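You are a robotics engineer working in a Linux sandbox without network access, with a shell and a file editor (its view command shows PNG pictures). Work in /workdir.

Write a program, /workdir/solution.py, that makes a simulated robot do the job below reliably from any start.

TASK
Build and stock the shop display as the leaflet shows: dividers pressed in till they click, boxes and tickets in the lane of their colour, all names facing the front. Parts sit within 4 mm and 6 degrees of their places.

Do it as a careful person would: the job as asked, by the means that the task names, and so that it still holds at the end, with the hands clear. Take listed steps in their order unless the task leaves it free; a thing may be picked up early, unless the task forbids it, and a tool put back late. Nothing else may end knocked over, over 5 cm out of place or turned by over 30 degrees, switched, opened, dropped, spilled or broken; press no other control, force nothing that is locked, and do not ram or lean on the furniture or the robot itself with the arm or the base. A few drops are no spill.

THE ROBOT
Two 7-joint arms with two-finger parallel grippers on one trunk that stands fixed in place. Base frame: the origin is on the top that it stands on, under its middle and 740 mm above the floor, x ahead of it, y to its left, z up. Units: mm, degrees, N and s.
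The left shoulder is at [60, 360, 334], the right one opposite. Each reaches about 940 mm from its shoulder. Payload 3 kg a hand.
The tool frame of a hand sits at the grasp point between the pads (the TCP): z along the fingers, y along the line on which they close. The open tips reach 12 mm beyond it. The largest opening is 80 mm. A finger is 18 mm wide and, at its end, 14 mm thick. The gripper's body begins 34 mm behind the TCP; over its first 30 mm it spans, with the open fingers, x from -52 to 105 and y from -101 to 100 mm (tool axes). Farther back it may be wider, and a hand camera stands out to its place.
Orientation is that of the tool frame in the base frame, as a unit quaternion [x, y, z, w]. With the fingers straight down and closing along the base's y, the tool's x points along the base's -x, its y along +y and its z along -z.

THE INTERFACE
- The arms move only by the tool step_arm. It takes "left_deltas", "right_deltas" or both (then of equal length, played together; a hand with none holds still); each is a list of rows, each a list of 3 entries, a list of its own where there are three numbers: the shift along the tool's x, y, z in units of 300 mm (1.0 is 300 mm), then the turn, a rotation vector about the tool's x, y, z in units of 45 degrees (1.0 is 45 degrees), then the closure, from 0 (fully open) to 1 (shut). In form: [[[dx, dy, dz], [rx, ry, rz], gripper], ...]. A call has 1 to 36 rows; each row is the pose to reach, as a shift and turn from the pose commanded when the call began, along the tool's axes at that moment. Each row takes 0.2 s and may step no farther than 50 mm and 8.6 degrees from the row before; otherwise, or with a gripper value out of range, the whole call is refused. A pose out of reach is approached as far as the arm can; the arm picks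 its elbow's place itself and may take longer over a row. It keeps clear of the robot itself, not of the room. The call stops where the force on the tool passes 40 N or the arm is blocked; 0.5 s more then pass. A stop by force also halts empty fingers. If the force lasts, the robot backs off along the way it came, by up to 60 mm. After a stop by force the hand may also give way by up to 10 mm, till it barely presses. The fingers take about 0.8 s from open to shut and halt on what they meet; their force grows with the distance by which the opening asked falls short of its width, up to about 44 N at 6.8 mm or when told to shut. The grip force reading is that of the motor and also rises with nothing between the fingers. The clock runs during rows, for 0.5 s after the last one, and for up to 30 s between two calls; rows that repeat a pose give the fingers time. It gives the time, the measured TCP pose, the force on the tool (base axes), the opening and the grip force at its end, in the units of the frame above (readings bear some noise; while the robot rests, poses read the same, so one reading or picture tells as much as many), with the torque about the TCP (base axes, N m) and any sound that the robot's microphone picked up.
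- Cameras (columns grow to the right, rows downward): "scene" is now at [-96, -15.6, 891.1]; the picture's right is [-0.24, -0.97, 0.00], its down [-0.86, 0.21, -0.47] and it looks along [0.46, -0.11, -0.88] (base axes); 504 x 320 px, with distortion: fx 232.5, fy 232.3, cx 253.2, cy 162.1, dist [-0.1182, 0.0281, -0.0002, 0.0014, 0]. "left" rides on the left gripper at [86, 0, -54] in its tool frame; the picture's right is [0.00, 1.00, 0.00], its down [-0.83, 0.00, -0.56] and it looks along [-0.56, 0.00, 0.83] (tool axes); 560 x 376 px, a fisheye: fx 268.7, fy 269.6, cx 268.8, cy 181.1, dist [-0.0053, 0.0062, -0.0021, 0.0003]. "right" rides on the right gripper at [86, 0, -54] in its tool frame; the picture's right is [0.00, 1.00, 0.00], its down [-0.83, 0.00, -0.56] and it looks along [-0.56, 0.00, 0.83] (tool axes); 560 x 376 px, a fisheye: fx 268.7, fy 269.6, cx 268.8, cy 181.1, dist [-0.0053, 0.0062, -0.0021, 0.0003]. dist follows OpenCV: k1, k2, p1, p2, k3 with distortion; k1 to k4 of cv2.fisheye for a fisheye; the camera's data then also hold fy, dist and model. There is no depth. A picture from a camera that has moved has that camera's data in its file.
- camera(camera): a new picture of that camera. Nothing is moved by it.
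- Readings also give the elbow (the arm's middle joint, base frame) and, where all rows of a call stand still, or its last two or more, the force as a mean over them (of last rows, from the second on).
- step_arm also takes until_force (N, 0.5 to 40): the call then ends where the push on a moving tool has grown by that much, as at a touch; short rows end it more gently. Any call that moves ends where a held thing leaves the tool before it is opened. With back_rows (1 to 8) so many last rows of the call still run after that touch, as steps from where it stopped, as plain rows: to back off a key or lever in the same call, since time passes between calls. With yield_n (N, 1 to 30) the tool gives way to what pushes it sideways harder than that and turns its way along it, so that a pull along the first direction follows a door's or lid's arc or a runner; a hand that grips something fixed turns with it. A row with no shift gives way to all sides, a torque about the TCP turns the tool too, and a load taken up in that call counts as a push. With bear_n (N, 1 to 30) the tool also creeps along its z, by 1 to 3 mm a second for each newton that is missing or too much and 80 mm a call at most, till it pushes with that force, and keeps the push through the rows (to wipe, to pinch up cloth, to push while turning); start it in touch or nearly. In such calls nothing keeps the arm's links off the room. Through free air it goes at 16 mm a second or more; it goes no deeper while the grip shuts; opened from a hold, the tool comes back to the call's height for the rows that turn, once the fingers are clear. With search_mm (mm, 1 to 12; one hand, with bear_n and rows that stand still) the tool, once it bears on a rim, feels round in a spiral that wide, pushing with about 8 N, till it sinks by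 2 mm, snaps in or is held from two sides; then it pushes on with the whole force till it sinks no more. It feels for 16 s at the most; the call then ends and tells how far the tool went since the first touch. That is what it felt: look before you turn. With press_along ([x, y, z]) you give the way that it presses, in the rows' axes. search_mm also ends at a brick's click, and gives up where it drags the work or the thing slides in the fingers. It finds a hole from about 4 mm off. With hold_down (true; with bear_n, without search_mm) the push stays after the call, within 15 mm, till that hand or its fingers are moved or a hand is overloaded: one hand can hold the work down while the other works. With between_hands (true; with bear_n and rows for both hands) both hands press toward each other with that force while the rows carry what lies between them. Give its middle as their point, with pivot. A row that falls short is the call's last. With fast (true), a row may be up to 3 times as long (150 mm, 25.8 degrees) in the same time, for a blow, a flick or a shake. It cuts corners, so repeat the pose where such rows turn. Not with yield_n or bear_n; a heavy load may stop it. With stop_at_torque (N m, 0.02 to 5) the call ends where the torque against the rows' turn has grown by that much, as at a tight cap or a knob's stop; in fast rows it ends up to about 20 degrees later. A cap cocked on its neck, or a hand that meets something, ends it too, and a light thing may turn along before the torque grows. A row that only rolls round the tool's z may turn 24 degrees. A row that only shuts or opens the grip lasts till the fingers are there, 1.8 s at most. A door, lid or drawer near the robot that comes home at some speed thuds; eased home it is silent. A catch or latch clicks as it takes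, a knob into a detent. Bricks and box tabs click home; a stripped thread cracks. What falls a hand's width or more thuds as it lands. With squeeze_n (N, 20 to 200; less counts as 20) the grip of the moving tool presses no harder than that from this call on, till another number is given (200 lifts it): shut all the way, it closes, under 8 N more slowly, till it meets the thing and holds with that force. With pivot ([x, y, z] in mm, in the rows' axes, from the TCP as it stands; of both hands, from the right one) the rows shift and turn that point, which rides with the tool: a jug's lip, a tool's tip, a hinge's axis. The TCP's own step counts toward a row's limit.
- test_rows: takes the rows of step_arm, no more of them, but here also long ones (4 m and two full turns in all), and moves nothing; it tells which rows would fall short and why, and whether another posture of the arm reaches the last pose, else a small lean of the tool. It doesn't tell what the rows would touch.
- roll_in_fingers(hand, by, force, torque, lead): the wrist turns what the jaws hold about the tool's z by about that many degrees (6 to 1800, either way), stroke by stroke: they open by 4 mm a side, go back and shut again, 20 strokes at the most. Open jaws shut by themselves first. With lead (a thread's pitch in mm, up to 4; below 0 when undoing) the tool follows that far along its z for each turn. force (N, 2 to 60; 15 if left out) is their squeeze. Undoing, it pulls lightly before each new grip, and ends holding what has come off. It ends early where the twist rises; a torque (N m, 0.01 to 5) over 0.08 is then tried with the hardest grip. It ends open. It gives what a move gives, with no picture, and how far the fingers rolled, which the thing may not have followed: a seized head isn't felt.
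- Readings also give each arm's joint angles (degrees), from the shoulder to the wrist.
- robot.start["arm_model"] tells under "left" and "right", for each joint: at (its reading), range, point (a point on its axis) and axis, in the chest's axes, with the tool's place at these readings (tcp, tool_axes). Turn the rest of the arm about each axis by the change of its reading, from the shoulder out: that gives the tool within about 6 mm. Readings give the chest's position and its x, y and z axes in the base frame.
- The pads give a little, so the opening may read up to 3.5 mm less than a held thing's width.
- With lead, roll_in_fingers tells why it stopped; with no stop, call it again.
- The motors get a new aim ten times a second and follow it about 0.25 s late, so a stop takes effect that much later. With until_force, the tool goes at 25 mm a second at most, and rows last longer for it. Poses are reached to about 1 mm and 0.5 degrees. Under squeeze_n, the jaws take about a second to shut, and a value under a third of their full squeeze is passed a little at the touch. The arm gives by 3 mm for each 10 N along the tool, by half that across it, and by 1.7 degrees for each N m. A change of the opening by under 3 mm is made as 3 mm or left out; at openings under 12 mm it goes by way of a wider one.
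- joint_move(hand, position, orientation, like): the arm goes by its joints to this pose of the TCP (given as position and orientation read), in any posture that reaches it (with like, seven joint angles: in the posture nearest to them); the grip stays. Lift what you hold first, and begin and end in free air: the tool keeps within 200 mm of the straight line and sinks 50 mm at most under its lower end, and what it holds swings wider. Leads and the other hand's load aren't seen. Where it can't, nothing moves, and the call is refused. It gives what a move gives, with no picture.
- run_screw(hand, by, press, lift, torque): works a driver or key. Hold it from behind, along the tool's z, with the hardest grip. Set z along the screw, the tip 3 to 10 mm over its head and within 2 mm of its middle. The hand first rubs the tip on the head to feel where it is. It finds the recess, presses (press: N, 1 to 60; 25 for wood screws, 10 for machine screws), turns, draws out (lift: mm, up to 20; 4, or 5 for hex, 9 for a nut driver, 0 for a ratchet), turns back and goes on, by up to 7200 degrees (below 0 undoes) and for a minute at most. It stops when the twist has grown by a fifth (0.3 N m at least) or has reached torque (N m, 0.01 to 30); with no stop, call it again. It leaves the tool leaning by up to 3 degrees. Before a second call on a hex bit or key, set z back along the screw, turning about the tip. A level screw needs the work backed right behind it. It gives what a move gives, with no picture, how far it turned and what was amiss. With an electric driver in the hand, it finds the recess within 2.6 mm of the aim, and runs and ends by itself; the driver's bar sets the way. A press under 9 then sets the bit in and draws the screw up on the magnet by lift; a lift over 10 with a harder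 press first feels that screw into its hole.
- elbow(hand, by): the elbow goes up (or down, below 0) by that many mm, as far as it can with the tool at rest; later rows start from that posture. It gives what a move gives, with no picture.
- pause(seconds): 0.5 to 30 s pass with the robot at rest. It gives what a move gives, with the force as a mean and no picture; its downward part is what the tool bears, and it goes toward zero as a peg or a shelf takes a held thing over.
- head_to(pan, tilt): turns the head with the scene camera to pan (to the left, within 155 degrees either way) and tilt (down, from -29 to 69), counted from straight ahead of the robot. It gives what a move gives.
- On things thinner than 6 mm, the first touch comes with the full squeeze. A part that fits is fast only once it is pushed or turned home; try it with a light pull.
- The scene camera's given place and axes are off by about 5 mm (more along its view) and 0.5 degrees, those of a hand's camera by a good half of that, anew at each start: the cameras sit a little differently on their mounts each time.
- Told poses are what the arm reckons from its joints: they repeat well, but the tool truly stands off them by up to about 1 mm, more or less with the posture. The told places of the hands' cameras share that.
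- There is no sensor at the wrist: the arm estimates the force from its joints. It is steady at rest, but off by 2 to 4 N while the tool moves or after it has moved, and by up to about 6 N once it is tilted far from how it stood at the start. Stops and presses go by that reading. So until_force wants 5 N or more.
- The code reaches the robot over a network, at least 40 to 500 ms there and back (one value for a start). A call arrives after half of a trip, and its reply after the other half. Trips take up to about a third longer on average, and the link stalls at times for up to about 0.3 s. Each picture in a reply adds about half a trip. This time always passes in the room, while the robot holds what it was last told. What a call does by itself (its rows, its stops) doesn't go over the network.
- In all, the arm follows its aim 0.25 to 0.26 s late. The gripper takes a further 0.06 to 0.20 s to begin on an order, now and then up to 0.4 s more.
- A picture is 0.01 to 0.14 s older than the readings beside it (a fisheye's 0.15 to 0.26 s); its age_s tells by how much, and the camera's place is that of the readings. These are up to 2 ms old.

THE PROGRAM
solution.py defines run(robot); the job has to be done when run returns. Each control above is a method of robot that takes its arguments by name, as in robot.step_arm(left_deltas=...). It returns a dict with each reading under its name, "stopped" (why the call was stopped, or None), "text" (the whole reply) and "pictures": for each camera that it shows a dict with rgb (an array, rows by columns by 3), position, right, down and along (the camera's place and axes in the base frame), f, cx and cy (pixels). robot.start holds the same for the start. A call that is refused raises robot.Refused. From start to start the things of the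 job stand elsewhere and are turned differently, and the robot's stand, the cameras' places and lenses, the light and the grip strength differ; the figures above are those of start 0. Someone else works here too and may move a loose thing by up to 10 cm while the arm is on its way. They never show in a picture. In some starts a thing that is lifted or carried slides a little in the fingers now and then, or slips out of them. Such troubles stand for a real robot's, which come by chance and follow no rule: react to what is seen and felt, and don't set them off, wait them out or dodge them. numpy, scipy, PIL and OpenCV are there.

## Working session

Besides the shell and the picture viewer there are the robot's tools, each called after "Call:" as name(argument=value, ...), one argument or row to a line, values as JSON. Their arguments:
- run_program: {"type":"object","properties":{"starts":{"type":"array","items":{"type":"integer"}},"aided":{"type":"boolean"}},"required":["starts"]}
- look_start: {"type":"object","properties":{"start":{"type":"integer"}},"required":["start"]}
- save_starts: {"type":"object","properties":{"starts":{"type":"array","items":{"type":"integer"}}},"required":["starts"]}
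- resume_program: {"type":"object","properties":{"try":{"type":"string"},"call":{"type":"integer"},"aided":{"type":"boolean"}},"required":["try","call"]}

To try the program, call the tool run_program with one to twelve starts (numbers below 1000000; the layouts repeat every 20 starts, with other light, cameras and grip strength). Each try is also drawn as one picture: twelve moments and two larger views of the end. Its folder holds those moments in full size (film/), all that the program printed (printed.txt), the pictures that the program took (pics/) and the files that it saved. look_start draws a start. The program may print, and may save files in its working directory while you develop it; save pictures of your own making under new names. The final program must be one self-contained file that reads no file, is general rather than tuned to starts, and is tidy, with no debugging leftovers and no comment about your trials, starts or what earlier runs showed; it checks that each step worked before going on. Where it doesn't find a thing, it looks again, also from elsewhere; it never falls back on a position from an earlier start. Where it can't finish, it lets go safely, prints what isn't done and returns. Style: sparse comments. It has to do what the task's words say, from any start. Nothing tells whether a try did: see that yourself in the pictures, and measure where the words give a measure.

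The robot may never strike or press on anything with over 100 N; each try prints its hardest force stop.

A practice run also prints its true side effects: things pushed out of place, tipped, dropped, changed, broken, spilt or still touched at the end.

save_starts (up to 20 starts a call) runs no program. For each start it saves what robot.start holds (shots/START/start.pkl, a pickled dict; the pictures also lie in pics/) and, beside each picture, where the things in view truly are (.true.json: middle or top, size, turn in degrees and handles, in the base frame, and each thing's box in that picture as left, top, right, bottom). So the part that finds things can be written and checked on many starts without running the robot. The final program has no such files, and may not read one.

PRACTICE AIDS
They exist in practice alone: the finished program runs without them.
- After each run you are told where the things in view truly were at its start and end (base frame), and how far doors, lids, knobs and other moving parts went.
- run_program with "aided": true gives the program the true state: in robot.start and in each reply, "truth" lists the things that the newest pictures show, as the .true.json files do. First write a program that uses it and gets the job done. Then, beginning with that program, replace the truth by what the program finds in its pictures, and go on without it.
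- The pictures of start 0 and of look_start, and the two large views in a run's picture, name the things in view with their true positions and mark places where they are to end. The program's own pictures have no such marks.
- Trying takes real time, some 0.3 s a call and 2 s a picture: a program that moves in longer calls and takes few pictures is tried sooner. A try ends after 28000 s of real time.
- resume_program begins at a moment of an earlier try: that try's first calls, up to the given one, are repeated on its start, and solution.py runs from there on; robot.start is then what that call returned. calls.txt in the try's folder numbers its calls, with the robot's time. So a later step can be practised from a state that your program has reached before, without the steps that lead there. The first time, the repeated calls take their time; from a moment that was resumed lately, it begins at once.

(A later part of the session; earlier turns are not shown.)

```bash
cd /workdir && ls . src dev dev/data runs | head -120 && cat src/a_geometry.py src/b_vision.py
```

```text
.:
__pycache__
dev
pics
runs
shots
solution.py
src
start0

dev:
base.py
build.sh
cal.py
cal8.npy
calls.py
data
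det.py
ed.py
fitbase.py
fitdiv.py
fitrail.py
fitt.py
geo.py
kin.py
lib.py
mont.py
plansim.py
replay.py
resume.sh
short.py
survey.py
tab.py
times.py
vis.py
x_rail.py

dev/data:
020_start0.pkl
020_start1.pkl
020_start7.pkl
024_start23.pkl
024_start24.pkl
024_start26.pkl
024_start29.pkl
024_start31.pkl
024_start36.pkl

runs:
002_start1
003_start0
004_start8
005_start8
006_start8
007_start8
008_start0
008_start2
009_start1
009_start11
009_start16
009_start3
009_start4
009_start7
010_start1
011_start8
012_start8
013_start8
014_start8
015_start8
016_start8
017_start8
018_start8
019_start0
019_start1
019_start6
020_start0
020_start1
020_start7
021_start7
022_start8
023_start7
024_start23
024_start24
024_start26
024_start29
024_start31
024_start36

src:
a_geometry.py
b_vision.py
c_arm.py
d_plan.py
e_job.py
zz_dev.py
"""Builds and stocks the shop display: dividers, rail, boxes, back panel, tickets."""
from contextlib import suppress
from functools import lru_cache
from itertools import islice

import cv2
import numpy as np
from scipy.ndimage import gaussian_filter1d
from scipy.spatial.transform import Rotation

X, Y, Z = np.eye(3)
DOWN = np.diag([-1.0, 1.0, -1.0])


class Trouble(Exception):
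    """A step did not work; the caller looks again and retries."""


# ---------------------------------------------------------------- geometry

def rot(v):
    return cv2.Rodrigues(np.radians(np.asarray(v, float)))[0]


def rotvec(R):
    return Rotation.from_matrix(R[:3, :3]).as_rotvec(degrees=True)


def pose(t=(0, 0, 0), R=np.eye(3)):
    T = np.eye(4)
    T[:3, :3], T[:3, 3] = R, t
    return T


def inv(T):
    return pose(-T[:3, :3].T @ T[:3, 3], T[:3, :3].T)


def carry(T, points):
    return np.asarray(points, float) @ T[:3, :3].T + T[:3, 3]


def shifted(T, d):
    return pose(T[:3, 3] + d, T[:3, :3])


def at_height(T, z):
    return shifted(T, Z * (z - T[2, 3]))


def twist(v, about=np.zeros(3)):
    """Shift by v[:3] and turn by v[3:] about a point."""
    R = rot(v[3:])
    return pose(about + v[:3] - R @ about, R)


def unit(v):
    return v / (np.linalg.norm(v, axis=-1, keepdims=True) + 1e-9)


def angle(a, b):
    return np.degrees(np.arccos(np.clip(unit(a) @ unit(b), -1, 1)))


def heading(T):
    return np.degrees(np.arctan2(-T[0, 1], T[1, 1]))


def grid(*axes):
    return np.stack(np.meshgrid(*axes, indexing='ij'), -1).reshape(-1, len(axes))


def spread(lo, hi, step):
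    return np.linspace(lo, hi, max(2, int(np.ceil((hi - lo) / step)) + 1))


class Prism:
    """A convex, anticlockwise (x, z) outline drawn out along y."""

    def __init__(self, outline, y0, y1):
        y0, y1 = sorted((y0, y1))
        p = np.array(outline, float)
        n = len(p)
        self.corners = np.array([(x, y, z) for y in (y0, y1) for x, z in p])
        side = np.roll(p, -1, 0) - p
        self.normals = np.r_[unit(np.c_[side[:, 1], np.zeros(n), -side[:, 0]]), [-Y, Y]]
        self.offsets = np.r_[(self.normals[:n] * self.corners[:n]).sum(1), -y0, y1]
        self.edges = [e for i in range(n) for e in (
            (i, (i + 1) % n, i, n), (n + i, n + (i + 1) % n, i, n + 1), (i, n + i, i, (i - 1) % n))]


def block(x0, x1, y0, y1, z0, z1):
    (x0, x1), (z0, z1) = sorted((x0, x1)), sorted((z0, z1))
    return Prism([(x0, z0), (x1, z0), (x1, z1), (x0, z1)], y0, y1)


class Shape:
    """A union of prisms, with sample points on its edges."""

    def __init__(self, prisms, step=None):
        self.prisms = prisms
        corners = np.concatenate([p.corners for p in prisms])
        self.lo, self.hi = corners.min(0), corners.max(0)
        self.middle, self.radius = (self.lo + self.hi) / 2, np.linalg.norm(self.hi - self.lo) / 2
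        self.corners = grid(*zip(self.lo, self.hi))
        if step:
            self.sample_edges(step)

    def distance(self, points):
        return np.min([(points @ p.normals.T - p.offsets).max(-1) for p in self.prisms], 0)

    def sample_edges(self, step):
        rows = []
        for p in self.prisms:
            for a, b, f, g in p.edges:
                a, b = p.corners[a], p.corners[b]
                n = max(2, int(np.linalg.norm(b - a) / step))
                rows += [(a + (b - a) * (k + 0.5) / n, unit(b - a), p.normals[f], p.normals[g])
                         for k in range(n)]
        at, along, f, g = np.array(rows).transpose(1, 0, 2)
        t = (np.arange(24) + 0.5) * np.pi / 12
        ring = np.cos(t)[:, None, None] * f + np.sin(t)[:, None, None] * np.cross(along, f)
        buried = (self.distance(at + 0.2 * ring) < 0).sum(0)
        keep = (buried != 12) & (buried < 24)
        self.at, self.along, self.faces = at[keep], along[keep], np.stack([f, g])[:, keep]
        self.convex = buried[keep] < 12

    def hides(self, eye, points):
        d = points - eye
        near = 1 - 0.4 / np.linalg.norm(d, axis=1)
        hidden = np.zeros(len(points), bool)
        if not (np.linalg.norm(np.cross(unit(d), self.middle - eye), axis=1) < self.radius).any():
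            return hidden
        for p in self.prisms:
            rate = d @ p.normals.T + 1e-9
            t = (p.offsets - 0.05 - p.normals @ eye) / rate
            enter = np.where(rate < 0, t, -np.inf).max(1)
            leave = np.where(rate > 0, t, np.inf).min(1)
            hidden |= (enter < leave) & (enter < near) & (leave > 0)
        return hidden


# The kit. A part's x runs to its back, y to the left, z up from its foot.
LANES = {'teal': 54.0, 'orange': 0.0, 'purple': -54.0}
SLOTS = (81.0, 27.0, -27.0, -81.0)
BOARD = 9.0


def notched(height):
    cuts = [-91] + [y + s * 2.5 for y in sorted(SLOTS) for s in (-1, 1)] + [91]
    return [block(-2, 2, -91, 91, 14.3, height)] + [
        block(-2, 2, a, b, 0, 14.3) for a, b in zip(cuts[::2], cuts[1::2])]


BASE = Shape(
    [block(-62, 62, -96, 96, 0, 9)]
    + [b for y in LANES.values() for b in (
        block(-39.2, -6.2, y - 23.6, y + 23.6, 9, 21), block(-6.2, 39.2, y - 24.5, y + 24.5, 9, 44.4),
        block(-6.2, 1.6, y - 21.6, y + 21.6, 44.4, 50))]
    + [block(-39.2, 39.2, s * 84.6, s * 91, 9, 21) for s in (1, -1)]
    + [block(s * 53, s * 58, y - 2.8, y + 2.8, 9, 17) for s in (1, -1) for y in SLOTS], 4)
DIVIDER = Shape(
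    [Prism([(-39.5, 0), (39.5, 0), (39.5, 60), (34.6, 66), (-35.8, 41.8), (-39.5, 35.5)], -2, 2),
     block(-44.5, -39.5, -2, 2, 0, 14), block(39.5, 44.5, -2, 2, 0, 14),
     block(-52, -44.5, -2, 2, 0, 25.2), block(44.5, 52, -2, 2, 0, 38.5)], 2)
RAIL = Shape(notched(34) + [b for y in LANES.values() for b in (
    block(-9, -6, y - 23.5, y + 23.5, 0, 14), block(-6, -2, y - 23.5, y + 23.5, 0, 3))], 2.5)
FRAMED_RAIL = Shape(RAIL.prisms + [block(x, x + 3, -95, 95, 0, 4) for x in (-13, 3)]
                    + [block(-10, 3, y, y + 3, 0, 4) for y in (-95, 92)], 2.5)
PANEL = Shape(notched(152), 3)
BOX = Shape([block(-12.75, 12.75, -22.75, 22.75, 0, 71.8)], 2)
TICKET = Shape([block(-1.5, 1.5, -20, 20, 0, 38)], 1.5)
SHAPES = {
    'base': BASE, 'divider': DIVIDER, 'rail': RAIL, 'panel': PANEL, 'box': BOX, 'ticket': TICKET,
    'divider holder': Shape([block(a * 22, a * 38, b * 3, b * 7.4, 0, 14) for a in (1, -1) for b in (1, -1)], 2),
    'ticket holder': Shape([block(a * 2.4, a * 6.5, -18.6, 18.6, 0, 11.7) for a in (1, -1)], 1.5),
    'panel holder': Shape([block(a * 3, a * 8, b * 46, b * 64, 0, 14) for a in (1, -1) for b in (1, -1)], 2),
    # The shop's furniture, seen from the base.
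    'furniture': Shape([Prism([(155, -9), (400, -9), (400, 265), (355, 265)], 40, 600),
                        block(235, 400, -640, -60, -9, 160), block(-400, 600, -700, -640, -9, 900)], 20),
    'column': Shape([Prism(106 * np.c_[np.cos(np.arange(16) * np.pi / 8), np.sin(np.arange(16) * np.pi / 8)],
                           0, 480)], 40),
    'unseen': Shape([block(-150, 150, 140, 440, 0, 75), block(-150, 150, -440, -140, 0, 70),
                     block(85, 130, -440, -165, 0, 155)], 20),
    'pole': Shape([block(-60, 65, -60, 60, 0, 900)], 20)}

# The hand, in the tool's frame.
BODY = [(-19, 19, 101, -64, -34), (-25, 25, 101, -100, -64), (-52, -19, 25, -82, -42), (74, 105, 16, -86, -47),
        (25, 74, 8, -98, -68), (-45, 45, 45, -220, -100)]
MOUNT = pose((86.2, 0, -54.5), np.array([[0, -0.8269, -0.5624], [1, 0, 0], [0, -0.5624, 0.8269]]))


def fingers(opening, grow=0.0):
    return [block(-x - grow, x + grow, s * (opening / 2 + y0 - grow), s * (opening / 2 + y1 + grow),
                  z0 - grow, z1 + grow)
            for s in (1, -1) for x, y0, y1, z0, z1 in (
                (9, 0, 14, -6, 12), (10, 6, 21, -14, -6), (10.5, 8, 27, -34, -14))]


@lru_cache(None)
def hand(opening):
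    body = [block(x0 - 3, x1 + 3, -y - 3, y + 3, z0, z1 + 3) for x0, x1, y, z0, z1 in BODY]
    return Shape(body + fingers(opening), 6)


def hand_turn(yaw, tilt=0.0):
    """Fingers down, turned by yaw; a positive tilt lifts the camera's side."""
    return rot(Z * yaw) @ rot(Y * tilt) @ DOWN


def aimed(target, yaw, down, distance):
    """The tool pose whose camera looks at the target."""
    R = hand_turn(yaw, down - 55.8)
    return pose(np.asarray(target) - R @ (distance * MOUNT[:3, 2] + MOUNT[:3, 3]), R)


class Thing:
    def __init__(self, kind, T, colour=None, shape=None):
        self.kind, self.shape, self.pose = kind, shape or SHAPES[kind], T
        self.colour = colour or kind
        self.quality = self.seen = self.evidence = self.inside = self.plain = 0.0
        self.placed = False

    def at(self, T):
        return Thing(self.kind, T, self.colour, self.shape)

    @property
    def middle(self):
        return carry(self.pose, self.shape.middle)

    @property
    def upright(self):
        return self.pose[2, 2] > 0.94

    def distance(self, points):
        return self.shape.distance(carry(inv(self.pose), points))

    def __str__(self):
        return self.kind if self.colour == self.kind else f'{self.colour} {self.kind}'


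# ---------------------------------------------------------------- pictures

def ramp(x, lo, hi):
    return np.clip((x - lo) / (hi - lo), 0, 1)


def sample(image, uv):
    flat = np.ascontiguousarray(uv, np.float32).reshape(-1, 2)
    padded = np.resize(flat, (len(flat) // 1024 + 1, 1024, 2))
    out = cv2.remap(image, padded, None, cv2.INTER_LINEAR)
    return out.reshape(-1, *image.shape[2:])[:len(flat)].reshape(uv.shape[:-1] + image.shape[2:])


class View:
    def __init__(self, picture, arm=None):
        self.arm, self.rgb = arm, picture['rgb']
        axes = np.array([picture['right'], picture['down'], picture['along']]).T
        self.told = pose(picture['position'], Rotation.from_matrix(axes).as_matrix())
        self.focal = np.array([picture['f'], picture['fy']])
        self.centre = np.array([picture['cx'], picture['cy']])
        self.dist, self.fisheye = picture['dist'], picture['model'] == 'fisheye'
        soft = cv2.GaussianBlur(self.rgb.astype(np.float32), (0, 0), 0.7)
        self.tone = np.log(soft + 40)
        r, g, b = np.log(soft + 4).transpose(2, 0, 1)
        self.hue = np.dstack([r - g, b - g, (r + g + b) / 3])
        self.open = np.pad(np.ones(np.subtract(r.shape, 10), np.float32), 5)
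        self.maps = {}
        if arm:
            rows, columns = np.indices(r.shape)
            palm = [block(-19, 20, y, y + 20, -64, -33) for y in range(-100, 100, 20)]
            self.open *= np.hypot(columns - self.centre[0], rows - self.centre[1]) < 280
            self.open *= 1 - self.cover(palm + fingers(arm.opening, 1.0), arm.tool, 2)

    def camera(self):
        return self.told @ self.arm.mount_error if self.arm else self.told

    def lens(self, p):
        k = self.dist
        r = np.hypot(p[..., 0], p[..., 1]) + 1e-9
        if self.fisheye:
            t = np.minimum(np.arctan2(r, p[..., 2]), 1.6)
            bent = t * np.polyval([k[3], k[2], k[1], k[0], 1], t * t)
        else:
            t = r / np.maximum(p[..., 2], 1)
            bent = t * np.polyval([k[4], k[1], k[0], 1], t * t)
        return p[..., :2] * (bent / r)[..., None] * self.focal + self.centre

    def project(self, points):
        return self.lens(carry(inv(self.camera()), points))

    def cover(self, prisms, T, grow):
        mask = np.zeros(self.open.shape, np.uint8)
        t = np.linspace(0, 1, 9)[:, None, None]
        for p in prisms:
            a, b = p.corners[np.array(p.edges)[:, :2].T]
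            uv = self.project(carry(T, (a + t * (b - a)).reshape(-1, 3)))
            cv2.fillConvexPoly(mask, cv2.convexHull(np.round(uv).astype(np.int32)), 1)
        return cv2.dilate(mask, np.ones((2 * grow + 1,) * 2, np.uint8))

    def shows(self, points, others):
        seen = sample(self.open, self.project(points)) > 0.99
        for thing in others:
            back = inv(thing.pose)
            seen &= ~thing.shape.hides(carry(back, self.camera()[:3, 3]), carry(back, points))
        return seen

    def wood(self):
        if self.arm and self.arm.wood is not None:
            return self.arm.wood
        return np.median(self.hue[self.open > 0, :2], 0) + (0.18, -0.3)

    def likeness(self, colour):
        """How much each pixel looks like that colour, judged against the board's wood."""
        if colour not in self.maps:
            u, v = (self.hue[..., :2] - self.wood()).transpose(2, 0, 1)
            light = self.hue[..., 2]
            if colour == 'wood':
                like = ramp(-np.hypot(u, v), -0.16, -0.1)
            elif colour == 'header':
                like = ramp(u, 0.3, 0.6) * ramp(v, 0.1, 0.25)
            elif colour == 'teal':
                like = ramp(-u, 0.42, 0.6)
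            elif colour == 'orange':
                like = ramp(u - v, 0.25, 0.45) * ramp(-v, 0.05, 0.2)
            elif colour == 'purple':
                like = ramp(v + 0.5 * u, 0.45, 0.62) * ramp(v - u, 0.25, 0.4)
            elif colour == 'panel':
                like = ramp(u + 0.4 * v, 0.02, 0.1) * ramp(v, 0.13, 0.22) * ramp(u - v, -0.5, -0.38)
            else:
                around = cv2.morphologyEx(light, cv2.MORPH_CLOSE, np.ones((35, 35), np.uint8))
                dull = ramp(-np.hypot(u + 0.15, v - 0.3), -0.5, -0.35)
                if colour == 'rail':
                    like = ramp(around - light, 0.3, 0.7) * dull
                else:
                    like = (ramp(v - 0.5 * u, 0.09, 0.18) * ramp(-np.abs(u + 0.45 * v), -0.13, -0.07)
                            * ramp(light - around, -0.9, -0.6) * dull)
            self.maps[colour] = like.astype(np.float32)
        return self.maps[colour]


class Edges:
    """The edges of a thing that a view should show, and the picture's profile across them."""

    def __init__(self, view, thing, others, reach):
        shape, T = thing.shape, thing.pose
        eye = carry(inv(T), view.camera()[:3, 3])
        facing = ((eye - shape.at) * shape.faces).sum(-1) > 0
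        clipped = thing.kind == 'ticket' and thing.upright and T[2, 3] < BOARD + 3
        k = np.flatnonzero(facing.any(0) & (shape.at[:, 2] > (13 if clipped else -1)))
        k = k[view.shows(carry(T, shape.at[k]), [thing] + others)]
        self.view, self.at = view, shape.at[k]
        self.outline = (shape.convex & ~facing.all(0))[k]
        self.uv = view.project(carry(T, self.at))
        along = view.project(carry(T, self.at + shape.along[k])) - self.uv
        self.length = np.linalg.norm(along, axis=1)
        along = unit(along)
        out = view.project(carry(T, self.at + 0.3 * shape.faces[:, k].sum(0))) - self.uv
        self.normal = along[:, ::-1] * (-1, 1)
        self.normal *= np.where((self.normal * out).sum(1) < 0, -1, 1)[:, None]
        self.steps = np.arange(-reach, reach + 0.1, 0.5)
        self.across = self.uv[:, None] + self.steps[:, None] * self.normal[:, None]
        strip = sum(sample(view.tone, self.across + s * along[:, None]) for s in (-1.5, 0, 1.5)) / 3
        self.strength = np.linalg.norm(np.gradient(strip, 0.5, axis=1), axis=2) * sample(view.open, self.across)

    def response(self, colour):
        response = self.strength / (self.strength + 0.08)
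        if colour != 'base':
            like = self.view.likeness(colour)
            step = 1.5 * self.normal[:, None]
            leaving = sample(like, self.across - step) - sample(like, self.across + step)
            response = response + 0.7 * self.outline[:, None] * leaving
        return response

    def nearest(self, within):
        """The offset of the strongest edge nearby, and its weight."""
        s = self.strength
        peak = (s[:, 1:-1] >= s[:, 2:]) & (s[:, 1:-1] > s[:, :-2])
        score = peak * s[:, 1:-1] * np.exp(-0.5 * (self.steps[1:-1] / (0.6 * within)) ** 2)
        j, i = score.argmax(1) + 1, np.arange(len(s))
        a, b, c = s[i, j - 1], s[i, j], s[i, j + 1]
        offset = self.steps[j] + np.clip(0.25 * (a - c) / (a - 2 * b + c - 1e-9), -0.5, 0.5)
        return offset, peak.any(1) * ramp(b, 0.02, 0.12) * np.minimum(self.length, 1)

    def rates(self, T, moves, camera=False):
        """Pixels that each edge shifts by, for each small move of the thing or the camera."""
        back = inv(self.view.camera())
        return np.array([((self.view.lens(carry(inv(M) @ back @ T if camera else back @ T @ M, self.at))
                           - self.uv) * self.normal).sum(1) for M in moves]).T


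def best_offset(rates, response):
    rng = np.random.default_rng(0)
    best, rows = np.zeros((1, rates.shape[1])), np.arange(len(rates))
    for scale, blur in ((1.0, 4.0), (0.4, 2.5), (0.15, 1.2), (0.06, 0.7)):
        x = np.r_[best, best[rng.integers(len(best), size=1000)] + scale * rng.normal(size=(1000, best.shape[1]))]
        column = np.clip(np.round(2 * x @ rates.T).astype(int) + response.shape[1] // 2, 0, response.shape[1] - 1)
        score = gaussian_filter1d(response, blur, axis=1)[rows, column].mean(1) - 0.003 * (x ** 2).sum(1)
        best = x[np.argsort(-score)[:12]]
    return best[0]


def fit(thing, views, others, freedom, searches=1, calibrate=None):
    """Moves a copy of the thing onto the edges in the views. Each row of freedom is a likely twist."""
    freedom = np.diag(freedom) if np.ndim(freedom) == 1 else freedom
    thing = thing.at(thing.pose)
    moves = [twist(0.1 * row) for row in freedom]
    mounting = np.diag([3, 3, 3, 0.4, 0.4, 0.4])
    drift = np.zeros(len(moves) + (6 if calibrate else 0))
    for within in [None] * searches + [2.5, 1.8, 1.3, 1.3]:
        edges = [Edges(view, thing, others, 3 if within else 28) for view in views]
        edges = [e for e in edges if len(e.at)]
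        if sum(len(e.at) for e in edges) < 12:
            return thing
        rates = 10 * np.concatenate([e.rates(thing.pose, moves) for e in edges])
        if calibrate:
            rates = np.c_[rates, 10 * np.concatenate(
                [e.rates(thing.pose, [twist(0.1 * row) for row in mounting], True) for e in edges])]
        if within:
            offset, weight = np.concatenate([e.nearest(within) for e in edges], axis=1)
            x = np.zeros(len(drift))
            for _ in range(6):
                w = weight / (1 + ((offset - rates @ x) / (0.5 * within)) ** 2) ** 2
                x = np.linalg.solve(rates.T @ (rates * w[:, None]) + np.eye(len(x)), rates.T @ (w * offset) - drift)
        else:
            every = len(rates) // 700 + 1
            x = best_offset(rates[::every], np.concatenate([e.response(thing.colour) for e in edges])[::every])
        drift += x
        thing.pose = thing.pose @ twist(x[:len(moves)] @ freedom)
        if calibrate:
            calibrate.mount_error = calibrate.mount_error @ twist(x[len(moves):] @ mounting)
    length = np.concatenate([np.minimum(e.length, 1) for e in edges])
    outline = length * np.concatenate([e.outline for e in edges])
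    hit = (np.abs(offset - rates @ x) < 1.0) * ramp(weight / (length + 1e-9), 0, 0.3)
    thing.seen = outline.sum()
    thing.quality = hit @ outline / (thing.seen + 5)
    thing.evidence = (hit - 0.4) @ length
    if thing.kind != 'base':
        inside = np.concatenate([sample(e.view.likeness(thing.colour), e.uv - 2 * e.normal) for e in edges])
        thing.inside = inside @ outline / (thing.seen + 1e-9)
        thing.quality *= ramp(thing.inside, 0, 0.45)
    return thing


def candidates(kind, colour, stance, views, others, lo, hi, count):
    """Poses on the board where the views agree on the thing's colour, and not around it."""
    shape, cell = SHAPES[kind], 2.0
    corners = shape.corners @ stance.T
    rest = pose(-(stance @ shape.middle) * (1, 1, 0) - Z * corners[:, 2].min(), stance)
    height = np.ptp(corners[:, 2])
    levels = height * np.array([0.3, 0.6, 0.9] if height > 15 else [0.8])
    xs, ys = (np.arange(lo[k], hi[k], cell) for k in (0, 1))
    points = grid(xs, ys, BOARD + levels)
    votes, counts = 0, 0
    for view in views:
        free = view.open.copy()
        for thing in others:
            free *= 1 - view.cover(thing.shape.prisms, thing.pose, 1)
        both = sample(np.dstack([free * (2 * view.likeness(colour) - 1), free]), view.project(points))
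        votes, counts = votes + both[:, 0], counts + both[:, 1]
    votes = (votes / (counts + 0.7)).reshape(len(xs), len(ys), -1).astype(np.float32)
    half = int(np.linalg.norm(corners[:, :2].max(0) - corners[:, :2].min(0)) / 2 / cell) + 6
    span = cell * np.arange(-half, half + 1)
    gap = shape.distance(carry(inv(rest), grid(span, span, levels))).reshape(len(span), len(span), -1)
    inner, rim = ramp(-gap, -1, 0.5), (gap > 4) & (gap < 10)
    kernel = (inner / inner.sum() - 0.6 * rim / rim.sum()).astype(np.float32)
    yaws = np.arange(0, 360 if kind == 'divider' else 180, 180 // (half + 4))
    scores = []
    for yaw in yaws:
        turned = cv2.warpAffine(kernel, cv2.getRotationMatrix2D((half, half), int(yaw), 1), kernel.shape[:2])
        turned = turned.reshape(kernel.shape)
        scores.append(sum(cv2.filter2D(votes[..., k], -1, turned[..., k], borderType=cv2.BORDER_REPLICATE)
                          for k in range(len(levels))))
    best, turn = np.max(scores, 0), yaws[np.argmax(scores, 0)]
    found = []
    while len(found) < count and best.max() > 0.28:
        i, j = np.unravel_index(best.argmax(), best.shape)
        found.append(Thing(kind, pose((xs[i], ys[j], BOARD), rot(Z * turn[i, j])) @ rest, colour))
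        cv2.circle(best, (int(j), int(i)), 10, -1, -1)
    return found


STANDING = {'box': [4, 4, 0.7, 0.5, 0.5, 8], 'ticket': [3, 3, 0.7, 0.7, 3, 6], 'divider': [4, 3, 0.7, 2, 0.3, 3],
            'rail': [3, 5, 0.7, 0.3, 1, 2], 'panel': [4, 5, 0.7, 0.3, 3, 2]}
LYING = {'box': [Y * 90, X * 90], 'ticket': [Y * 90], 'divider': [X * 90, X * -90], 'rail': [Y * 90, Y * -90],
         'panel': [Y * 90]}
# Printed patches: face (front is -1), half width, bottom, top.
PATCHES = {'box': [(-1, 19.5, 24, 51), (1, 18.5, 5, 28)], 'ticket': [(-1, 16, 21.5, 35)],
           'panel': [(-1, 91, 112, 152)]}


def twists_about(point, axes, sizes):
    """Shifts along and turns about three axes through a point."""
    rows = np.diag(np.asarray(sizes, float)).reshape(6, 2, 3) @ axes.T
    rows[:, 0] -= np.cross(np.radians(rows[:, 1]), point)
    return rows.reshape(6, 6)


def looseness(thing):
    """The twists by which a thing at rest may be off its supposed pose."""
    if thing.upright:
        return np.diag(STANDING[thing.kind])
    return twists_about(thing.shape.middle, thing.pose[:3, :3].T, [4, 4, 3, 3, 3, 5])


def read_print(thing, views, others):
    """Turns a symmetric thing the way its print shows; also tells how plain that is."""
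    shape = thing.shape
    x, y, z = grid([-1, 1], spread(3 - shape.hi[1], shape.hi[1] - 3, 3), spread(2, shape.hi[2] - 2, 1.5)).T
    points = np.c_[x * shape.hi[0], y, z]
    inked = np.any([(x == f) & (np.abs(y) < w) & (z > z0) & (z < z1) for f, w, z0, z1 in PATCHES[thing.kind]], 0)
    poses = [thing.pose @ twist(np.r_[0, 0, 0, v], shape.middle) for v in (0 * Z, 180 * X, 180 * Z, 180 * Y)]
    scores = np.array([0.15 * T[2, 2] for T in poses])
    for view in views:
        ink = view.likeness('header') if thing.kind == 'panel' else 1 - view.likeness(thing.colour)
        for k, T in enumerate(poses):
            at = carry(T, points)
            square = x * (unit(view.camera()[:3, 3] - at) @ T[:3, 0])
            weight = ramp(square, 0.15, 0.5) * view.shows(at, others) * (at[:, 2] > BOARD + 13 * thing.upright)
            scores[k] += (weight * inked) @ (2 * sample(ink, view.project(at)) - 1) / inked.sum()
    best = scores.argmax()
    thing.pose = poses[best]
    return scores[best] - scores[[2, 3] if best < 2 else [0, 1]].max()


def settle(guess, views, others):
    """Fits a thing from a rough pose, either way round; plain tells how sure its front is."""
    kind = guess.kind
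    ways = [guess.pose]
    if kind not in PATCHES:
        ways.append(twist(np.r_[0, 0, 0, Z * 180], guess.middle) @ guess.pose)
    shapes = [RAIL, FRAMED_RAIL] if kind == 'rail' and guess.upright else [SHAPES[kind]]
    fits = [max((fit(Thing(kind, T, guess.colour, shape), views, others, looseness(guess), 2) for shape in shapes),
                key=lambda t: t.evidence) for T in ways]
    best, *rest = sorted(fits, key=lambda t: -t.evidence)
    if rest:
        best.plain = 1 - rest[0].evidence / max(best.evidence, 1)
    return best


def detect(kind, colour, views, others, furniture, lo, hi, count, lying=False):
    found = [settle(guess, views, others) for stance in (LYING[kind] if lying else [np.zeros(3)])
             for guess in candidates(kind, colour, rot(stance), views, others, lo, hi, count + 3)]
    kept = []
    for thing in sorted(found, key=lambda t: -t.quality):
        core = carry(thing.pose, (thing.shape.at + thing.shape.middle) / 2)
        if thing.quality > 0.5 and all((other.distance(core) < 0).mean() < 0.05 for other in others + furniture + kept):
            kept.append(thing)
    return kept[:count]


def spot_base(view):
    """The base's rough pose, from its three coloured lanes."""
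    places = grid(np.arange(150, 600, 4), np.arange(-350, 350, 4), [BOARD])
    best = (0.6, None)
    for yaw in range(-45, 46, 5):
        R = rot(Z * yaw)
        shares = []
        for colour, lane in LANES.items():
            tops = np.array([(x, lane + y, 21 if x < -6 else 44) for x in (-35, -20, 5, 20, 35) for y in (-18, 0, 18)])
            shares.append(sample(view.likeness(colour), view.project(places[:, None] + tops @ R.T)).mean(1))
        score = np.mean(shares, 0) * (np.min(shares, 0) > 0.4) - abs(yaw) / 1000
        if score.max() > best[0]:
            best = score.max(), pose(places[score > score.max() - 0.03].mean(0), R)
    return best[1]
```

```bash
cd /workdir && cat src/c_arm.py src/d_plan.py
```

```text
# ---------------------------------------------------------------- arms

class Arm:
    def __init__(self, robot, name):
        self.robot, self.name = robot, name
        self.side = 1 if name == 'left' else -1
        self.shoulder = np.array([60.0, 360 * self.side, 334])
        self.home = pose((330, 600, 330) if name == 'left' else (420, -400, 330), DOWN)
        self.limit = -215 if name == 'left' else -360
        self.mount_error, self.wood, self.base = np.eye(4), None, None
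        self.load, self.hold, self.width, self.origin = None, None, 0, None
        self.heard = ''
        self.read(robot.start)
        self.aim = self.tool
        self.asked = min(self.opening, 80.0)

    def read(self, reply):
        name = self.name
        self.tool = pose(reply[name + '_position'], Rotation.from_quat(reply[name + '_orientation']).as_matrix())
        self.force = np.array(reply[name + '_contact_force'])
        self.opening, self.joints = reply[name + '_grip_width'], reply[name + '_joint angles']
        self.heard += ' '.join(line for line in reply['text'].split('\n') if line.startswith('heard'))

    def split(self, T):
        """The tool's lean, its turn, and the turn's distance from the middle of the wrist's range."""
        axis = np.cross(-Z, T[:3, 2])
        lean = unit(axis) * np.degrees(np.arctan2(np.linalg.norm(axis), -T[2, 2]))
        reach = T[:3, 3] - 207 * T[:3, 2] - self.shoulder
        middle = np.degrees(np.arctan2(reach[1], reach[0])) - 45 * self.side
        off = (heading(rot(-lean) @ T[:3, :3]) - middle + 180) % 360 - 180
        return lean, middle + off, off

    def stretch(self, T):
        flange = T[:3, 3] - 207 * T[:3, 2] - self.shoulder
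        out = unit(flange * (1, 1, 0))
        return np.linalg.norm(flange - 88 * unit(out - (out @ T[:3, 2]) * T[:3, 2]))

    def reaches(self, T):
        return (220 < self.stretch(T) < 705 and T[2, 2] < -0.25 and abs(self.split(T)[2]) < 150
                and T[1, 3] * self.side > self.limit)

    def strain(self, T):
        return max(0, abs(self.split(T)[2]) - 110) / 20 + self.stretch(T) / 400

    def outward(self, T):
        """The pose, moved away from the shoulder if the elbow cannot fold that far."""
        for _ in range(30):
            if self.stretch(T) > 220:
                break
            T = shifted(T, 6 * unit((T[:3, 3] - self.shoulder) * (1, 1, 0)))
        return T

    def line(self, A, B, step=35.0, turn=7.5):
        (lean0, yaw0, _), (lean1, yaw1, _) = self.split(A), self.split(B)
        d = B[:3, 3] - A[:3, 3]
        n = int(np.ceil(max(1, np.linalg.norm(d) / step,
                            np.hypot(np.linalg.norm(lean1 - lean0), yaw1 - yaw0) / turn)))
        return [pose(A[:3, 3] + d * t, rot(lean0 + (lean1 - lean0) * t) @ hand_turn(yaw0 + (yaw1 - yaw0) * t))
                for t in np.arange(1, n + 1) / n]

    def through(self, goals, step=35.0, turn=7.5):
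        return [T for A, B in zip([self.aim] + list(goals), goals) for T in self.line(A, B, step, turn)]

    def rows(self, path):
        back, rows, turn = inv(self.aim), [], np.zeros(3)
        for D in (back @ T for T in path):
            v = rotvec(D)
            turn = min(v, v - 360 * unit(v), key=lambda w: np.linalg.norm(w - turn))
            rows.append([list(D[:3, 3] / 300), list(turn / 45), float(1 - self.asked / 80)])
        return {self.name + '_deltas': rows}

    def manages(self, goals):
        """Asks the robot whether the arm gets through these poses."""
        path = self.through(goals, 200, 45)
        try:
            return 'short' not in self.robot.test_rows(**self.rows(path))['text']
        except self.robot.Refused:
            return False

    def play(self, path, touching=False, **options):
        """Runs through the poses; True if the guard on the force ended the move."""
        while path:
            back = inv(self.aim)
            n = next((k for k, T in enumerate(path[:36]) if np.linalg.norm(rotvec(back @ T)) > 165), 36)
            part, path = path[:n], path[n:]
            reply = self.robot.step_arm(**self.rows(part), **options)
            self.read(reply)
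            start, self.aim = self.aim, part[-1]
            miss = self.tool[:3, 3] - self.aim[:3, 3]
            skew = rotvec(self.tool @ inv(self.aim))
            if reply['stopped']:
                self.aim = self.tool
                if 'as much as was asked' in reply['stopped']:
                    return True
                raise Trouble(reply['stopped'].split(';')[0])
            if touching:
                continue
            if np.linalg.norm(miss) > 5 or np.linalg.norm(skew) > 3:
                self.aim = self.tool
                raise Trouble(f'the {self.name} arm fell short')
            # Rows count from the commanded pose, which is only known through the readings.
            gain = min(1.0, 0.4 + np.linalg.norm(self.aim[:3, 3] - start[:3, 3]) / 300)
            self.aim = pose(self.aim[:3, 3] + gain * miss, rot(0.3 * skew) @ self.aim[:3, :3])
        return False

    def move(self, *goals, step=35.0, **options):
        return self.play(self.through([T for goal in goals for T in (goal, goal)], step), **options)

    def raise_elbow(self):
        """An elbow that has sagged to one side would swing wide on the next move."""
        if abs(self.joints[2]) > 25:
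            self.read(self.robot.elbow(hand=self.name, by=200))

    def grip(self, opening, **options):
        self.asked = opening
        self.play([self.aim] * 2, touching=True, **options)

    def holds(self):
        return self.opening > max(self.width - 4, 1.5)

    def look(self):
        return View(self.robot.camera(camera=self.name)['pictures'][self.name], self)


# ---------------------------------------------------------------- planning

class Grip:
    """A way to hold a part: the tool's pose in the part's frame, and the width between the pads."""

    def __init__(self, point, closing, approach, width, cost, drop=0.0):
        self.pose = pose(point, np.c_[np.cross(closing, approach), closing, approach])
        self.width, self.cost, self.drop = width, cost, drop


def grips(axis, width, points, tilts, cost=0.0, lead=0.0):
    """Grips that close along an axis, best first. A lead toward the camera brings a long part's end into view."""
    return [Grip(point + lead * np.cross(flip * axis, -Z), flip * axis, rot(axis * tilt) @ -Z, width,
                 cost + 0.5 * i + 0.3 * j)
            for i, point in enumerate(points) for j, tilt in enumerate(tilts) for flip in (1, -1)]


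def body_room(shape, grip):
    body = Shape(hand(0).prisms[:len(BODY)])
    return body.distance(carry(inv(grip.pose), shape.at)).min()


# A grip that costs this much only serves to move a part to where it can be taken better.
ROUGH = 6
TILTS = (0, 15, -15, 30, -30, 45, -45, 60, -60)
GRIPS = {
    'divider': grips(Y, 4, [(24, 0, 53)], (30, 20, 40, 10, 50, 0, -15, -30)),
    'rail': (grips(X, 4, [(0, 0, 36.5)], TILTS[:5], lead=9) + grips(X, 4, [(0, 0, 33)], TILTS[:7], 2)
             + grips(X, 4, [(0, 54, 33), (0, -54, 33)], TILTS[:7], ROUGH)),
    'panel': grips(X, 4, [(0, 0, 145)], TILTS[:5], lead=10),
    'box': grips(X, 26, [(0, 0, 63)], TILTS) + grips(Y, 46, [(0, 0, 63)], TILTS, 1.5),
    'ticket': grips(Y, 40, [(0, 0, 34)], TILTS + (52, -52), ROUGH)}
# In its pocket a ticket leaves room for the fingertips only at its top: it drops the last bit.
GRIPS['ticket'] += [Grip((-1.5, 0, 32) + 12 * rot(Y * tilt) @ Z, flip * Y, rot(Y * tilt) @ -Z, 40,
                         1 - flip - tilt / 30, 7.5) for tilt in (-14, -20, -30) for flip in (1, -1)]
GRIPS = {kind: [g for g in some if body_room(SHAPES[kind], g) > 0] for kind, some in GRIPS.items()}
HOVER = {'divider': 50, 'rail': 45, 'panel': 75, 'box': 55, 'ticket': 36}


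class Move:
    """One carry: who takes the thing, how, and where to."""

    def __init__(self, arm, thing, grip, opening, start, target, final, cost=0.0):
        self.arm, self.thing, self.grip, self.opening = arm, thing, grip, opening
        self.start, self.target, self.final, self.cost = start, target, final, cost


class Bench:
    """What is known about the table."""

    def __init__(self, arms):
        self.base, self.things, self.holders, self.unseen = None, [], [], []
        self.fixed = [Thing('pole', np.eye(4))] + [
            Thing('column', pose(arm.shoulder * (1, 1, 0), rot(X * 90))) for arm in arms]
        self.cells = grid(np.arange(-160, 161, 4.0), np.arange(-440, 441, 4.0), [0])
        self.bare = np.zeros(len(self.cells))

    def others(self, *things):
        return [t for t in [self.base] + self.things if t not in things]

    def note_bare(self, view):
        uv = view.project(carry(self.base.pose, self.cells))
        self.bare = np.maximum(self.bare, sample(view.likeness('wood') * view.open, uv))

    def note_holder(self, thing):
        """A thin part that stands on the board stands in a holder."""
        kind = thing.kind + ' holder'
        if kind in SHAPES and thing.upright and thing.pose[2, 3] < BOARD + 4:
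            self.holders = [h for h in self.holders if np.linalg.norm((h.pose - thing.pose)[:3, 3]) > 25]
            self.holders.append(Thing(kind, pose(at_height(thing.pose, BOARD)[:3, 3], self.base.pose[:3, :3])))

    def room(self, shape, T, without=()):
        """The distance from a shape at T to everything else, up to 25 mm."""
        points, back = carry(T, shape.at), inv(T)
        room = min(25, points[:, 2].min() - BOARD + 1)
        for thing in self.fixed + self.unseen + self.holders + self.others(*without):
            if thing.shape.distance(carry(inv(thing.pose) @ T, shape.middle)) > shape.radius + 25:
                continue
            for body, at in ((thing.shape, carry(inv(thing.pose), points)),
                             (shape, carry(back @ thing.pose, thing.shape.at))):
                near = at[((at > body.lo - 25) & (at < body.hi + 25)).all(1)]
                if len(near):
                    room = min(room, body.distance(near).min())
        return room

    def shaft_room(self, shape, T, thing, heights):
        """The room for a shape that comes straight down to T."""
        room = 25
        for z in heights:
            room = min(room, self.room(shape, shifted(T, Z * z), [thing]))
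            if room < 0:
                break
        return room

    def hand_room(self, thing, T, grip, opening):
        return self.shaft_room(hand(opening), T @ grip.pose, thing, (0, 45, 90))

    def route(self, arm, goal):
        """Up, across at the lowest safe height, and down."""
        lowest = max(arm.aim[2, 3], goal[2, 3])
        ends = min(self.carry_room(arm, T) for T in (arm.aim, goal)) - 1.5
        for margin, height in grid([12, 4, -3], np.arange(lowest, max(lowest, 340) + 1, 15)):
            start = at_height(arm.aim, height)
            across = [arm.outward(T) for T in [start] + arm.line(start, at_height(goal, height), 25)]
            legs = arm.line(arm.aim, across[0], 25) + arm.line(across[-1], goal, 25)
            if (all(self.carry_room(arm, T) > margin for T in across)
                    and all(self.carry_room(arm, T) > min(margin, ends) for T in legs)):
                return across[:1] + across + across[-1:] + [goal, goal]
        return None

    def carry_room(self, arm, T):
        room = self.room(hand(round(arm.opening / 4) * 4 + 4), T, [arm.load])
        if arm.load:
            room = min(room, self.room(arm.load.shape, T @ inv(arm.hold), [arm.load]))
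        return room

    def vantage(self, arm, target, yaw, down, distance):
        """A pose from which the hand's camera sees the target, as near to the wished one as can be."""
        changes = grid([0, 20, -20, 45, -45, 90, -90], [0, 10, -10, 20, -20], [0, 40, 80, -30])
        for turn, dip, back in sorted(changes, key=lambda c: np.abs(c) @ (1, 1.5, 0.5)):
            T = aimed(target, yaw + turn, down + dip, distance + back)
            if arm.reaches(T) and arm.stretch(T) > 228 and self.room(hand(80), T) > 15:
                return T
        return None

    def spots(self, thing):
        """Poses in which the thing could be set down for another grip, nearest first."""
        if thing.kind in ('ticket', 'divider'):
            poses = [h.pose @ pose(R=rot(Z * yaw)) for h in self.holders for yaw in (0, 180)
                     if h.kind == thing.kind + ' holder'
                     and all(np.linalg.norm((t.pose - h.pose)[:3, 3]) > 15 for t in self.others(thing))]
        else:
            poses = []
            taken = self.cells[self.bare < 0.5]
            for x, y, yaw in grid(np.arange(-100, 101, 25), np.arange(-330, 331, 30), np.arange(0, 360, 30)):
                T = pose((x, y, 0), rot(Z * yaw))
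                reach = thing.shape.hi[:2] + 12
                if not (np.abs(carry(inv(T), taken)[:, :2]) < reach).all(1).any():
                    poses.append(self.base.pose @ T)
        return sorted(poses, key=lambda T: np.linalg.norm(T[:3, 3] - thing.middle))


class Planner:
    def __init__(self, bench, arms):
        self.bench, self.arms = bench, arms

    def takes(self, arm, thing, T, grip):
        """The room and the opening with which the arm can take the thing at T, if it can."""
        tool = T @ grip.pose
        if abs(tool[2, 1]) < 0.25 and arm.reaches(tool) and arm.reaches(arm.outward(shifted(tool, Z * 50))):
            room, opening = max((min(self.bench.hand_room(thing, T, grip, grip.width + 2 * gap), gap - 2),
                                 grip.width + 2 * gap) for gap in (10, 5))
            if room > 1.5:
                return room, opening
        return None

    def leaves(self, arm, thing, T, grip):
        """The room for the hand that lets go of the thing at T, if there is any."""
        if arm.reaches(T @ grip.pose) and arm.reaches(shifted(T @ grip.pose, Z * HOVER[thing.kind])):
            room = self.bench.hand_room(thing, T, grip, grip.width + 10)
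            if room > 0.8:
                return room
        return None

    def direct(self, thing, T, goal, final=True):
        """The moves that carry the thing from T to the goal, best first."""
        moves = []
        for arm in self.arms:
            for grip in (g for g in GRIPS[thing.kind] if g.cost < ROUGH):
                target = shifted(goal, Z * grip.drop)
                taking = arm.reaches(target @ grip.pose) and self.takes(arm, thing, T, grip)
                room = taking and self.leaves(arm, thing, target, grip)
                if room:
                    cost = (grip.cost - 0.4 * min(room, 5) - 0.5 * taking[0]
                            + arm.strain(T @ grip.pose) + arm.strain(goal @ grip.pose))
                    moves.append(Move(arm, thing, grip, taking[1], T, target, final, cost))
        return sorted(moves, key=lambda move: move.cost)

    def chains(self, thing, T, goal, stops):
        """Series of moves from T to the goal that set the thing down so many times for a new grip."""
        if not stops:
            yield from ([move] for move in self.direct(thing, T, goal)[:6])
            return
        starts = [(arm, grip, self.takes(arm, thing, T, grip)) for grip in GRIPS[thing.kind] for arm in self.arms]
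        starts = sorted((s for s in starts if s[2]), key=lambda s: s[1].cost + s[0].strain(T @ s[1].pose))
        spots = (spot for spot in self.bench.spots(thing)
                 if starts and self.bench.shaft_room(thing.shape, spot, thing, range(21, 160, 30)) > 6)
        for spot in islice(spots, 60):
            firsts = (Move(arm, thing, grip, taking[1], T, spot, False, grip.cost - 0.5 * taking[0])
                      for arm, grip, taking in starts if (self.leaves(arm, thing, spot, grip) or 0) > 3)
            firsts = list(islice(firsts, 3))
            for rest in islice(self.chains(thing, spot, goal, stops - 1), 2 if firsts else 0):
                yield from ([first] + rest for first in firsts)

    def by_sliding(self, thing, goal, stops):
        """Slides of the panel along its holder that make room for the thing's move, best first."""
        moves = []
        for panel in [t for t in self.bench.things if t.kind == 'panel' and not t.placed and t is not thing]:
            start = panel.pose
            holder = next((h.pose for h in self.bench.holders if h.kind == 'panel holder'), start)
            for shift in (0, 50, -50, 75, -75, 100, -100, 115, 130):
                target = shifted(start, holder[:3, 1] * (shift - (start - holder)[:3, 3] @ holder[:3, 1]))
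                if np.linalg.norm(target - start) < 20 or self.bench.room(PANEL, shifted(target, Z * 20), [panel]) < 3:
                    continue
                panel.pose = target
                after = next(self.chains(thing, thing.pose, goal, stops), None)
                panel.pose = start
                for move in self.direct(panel, start, target, False)[:2] if after else []:
                    move.cost = sum(m.cost for m in after) + abs(shift) / 200
                    moves.append(move)
        return sorted(moves, key=lambda move: move.cost)
```

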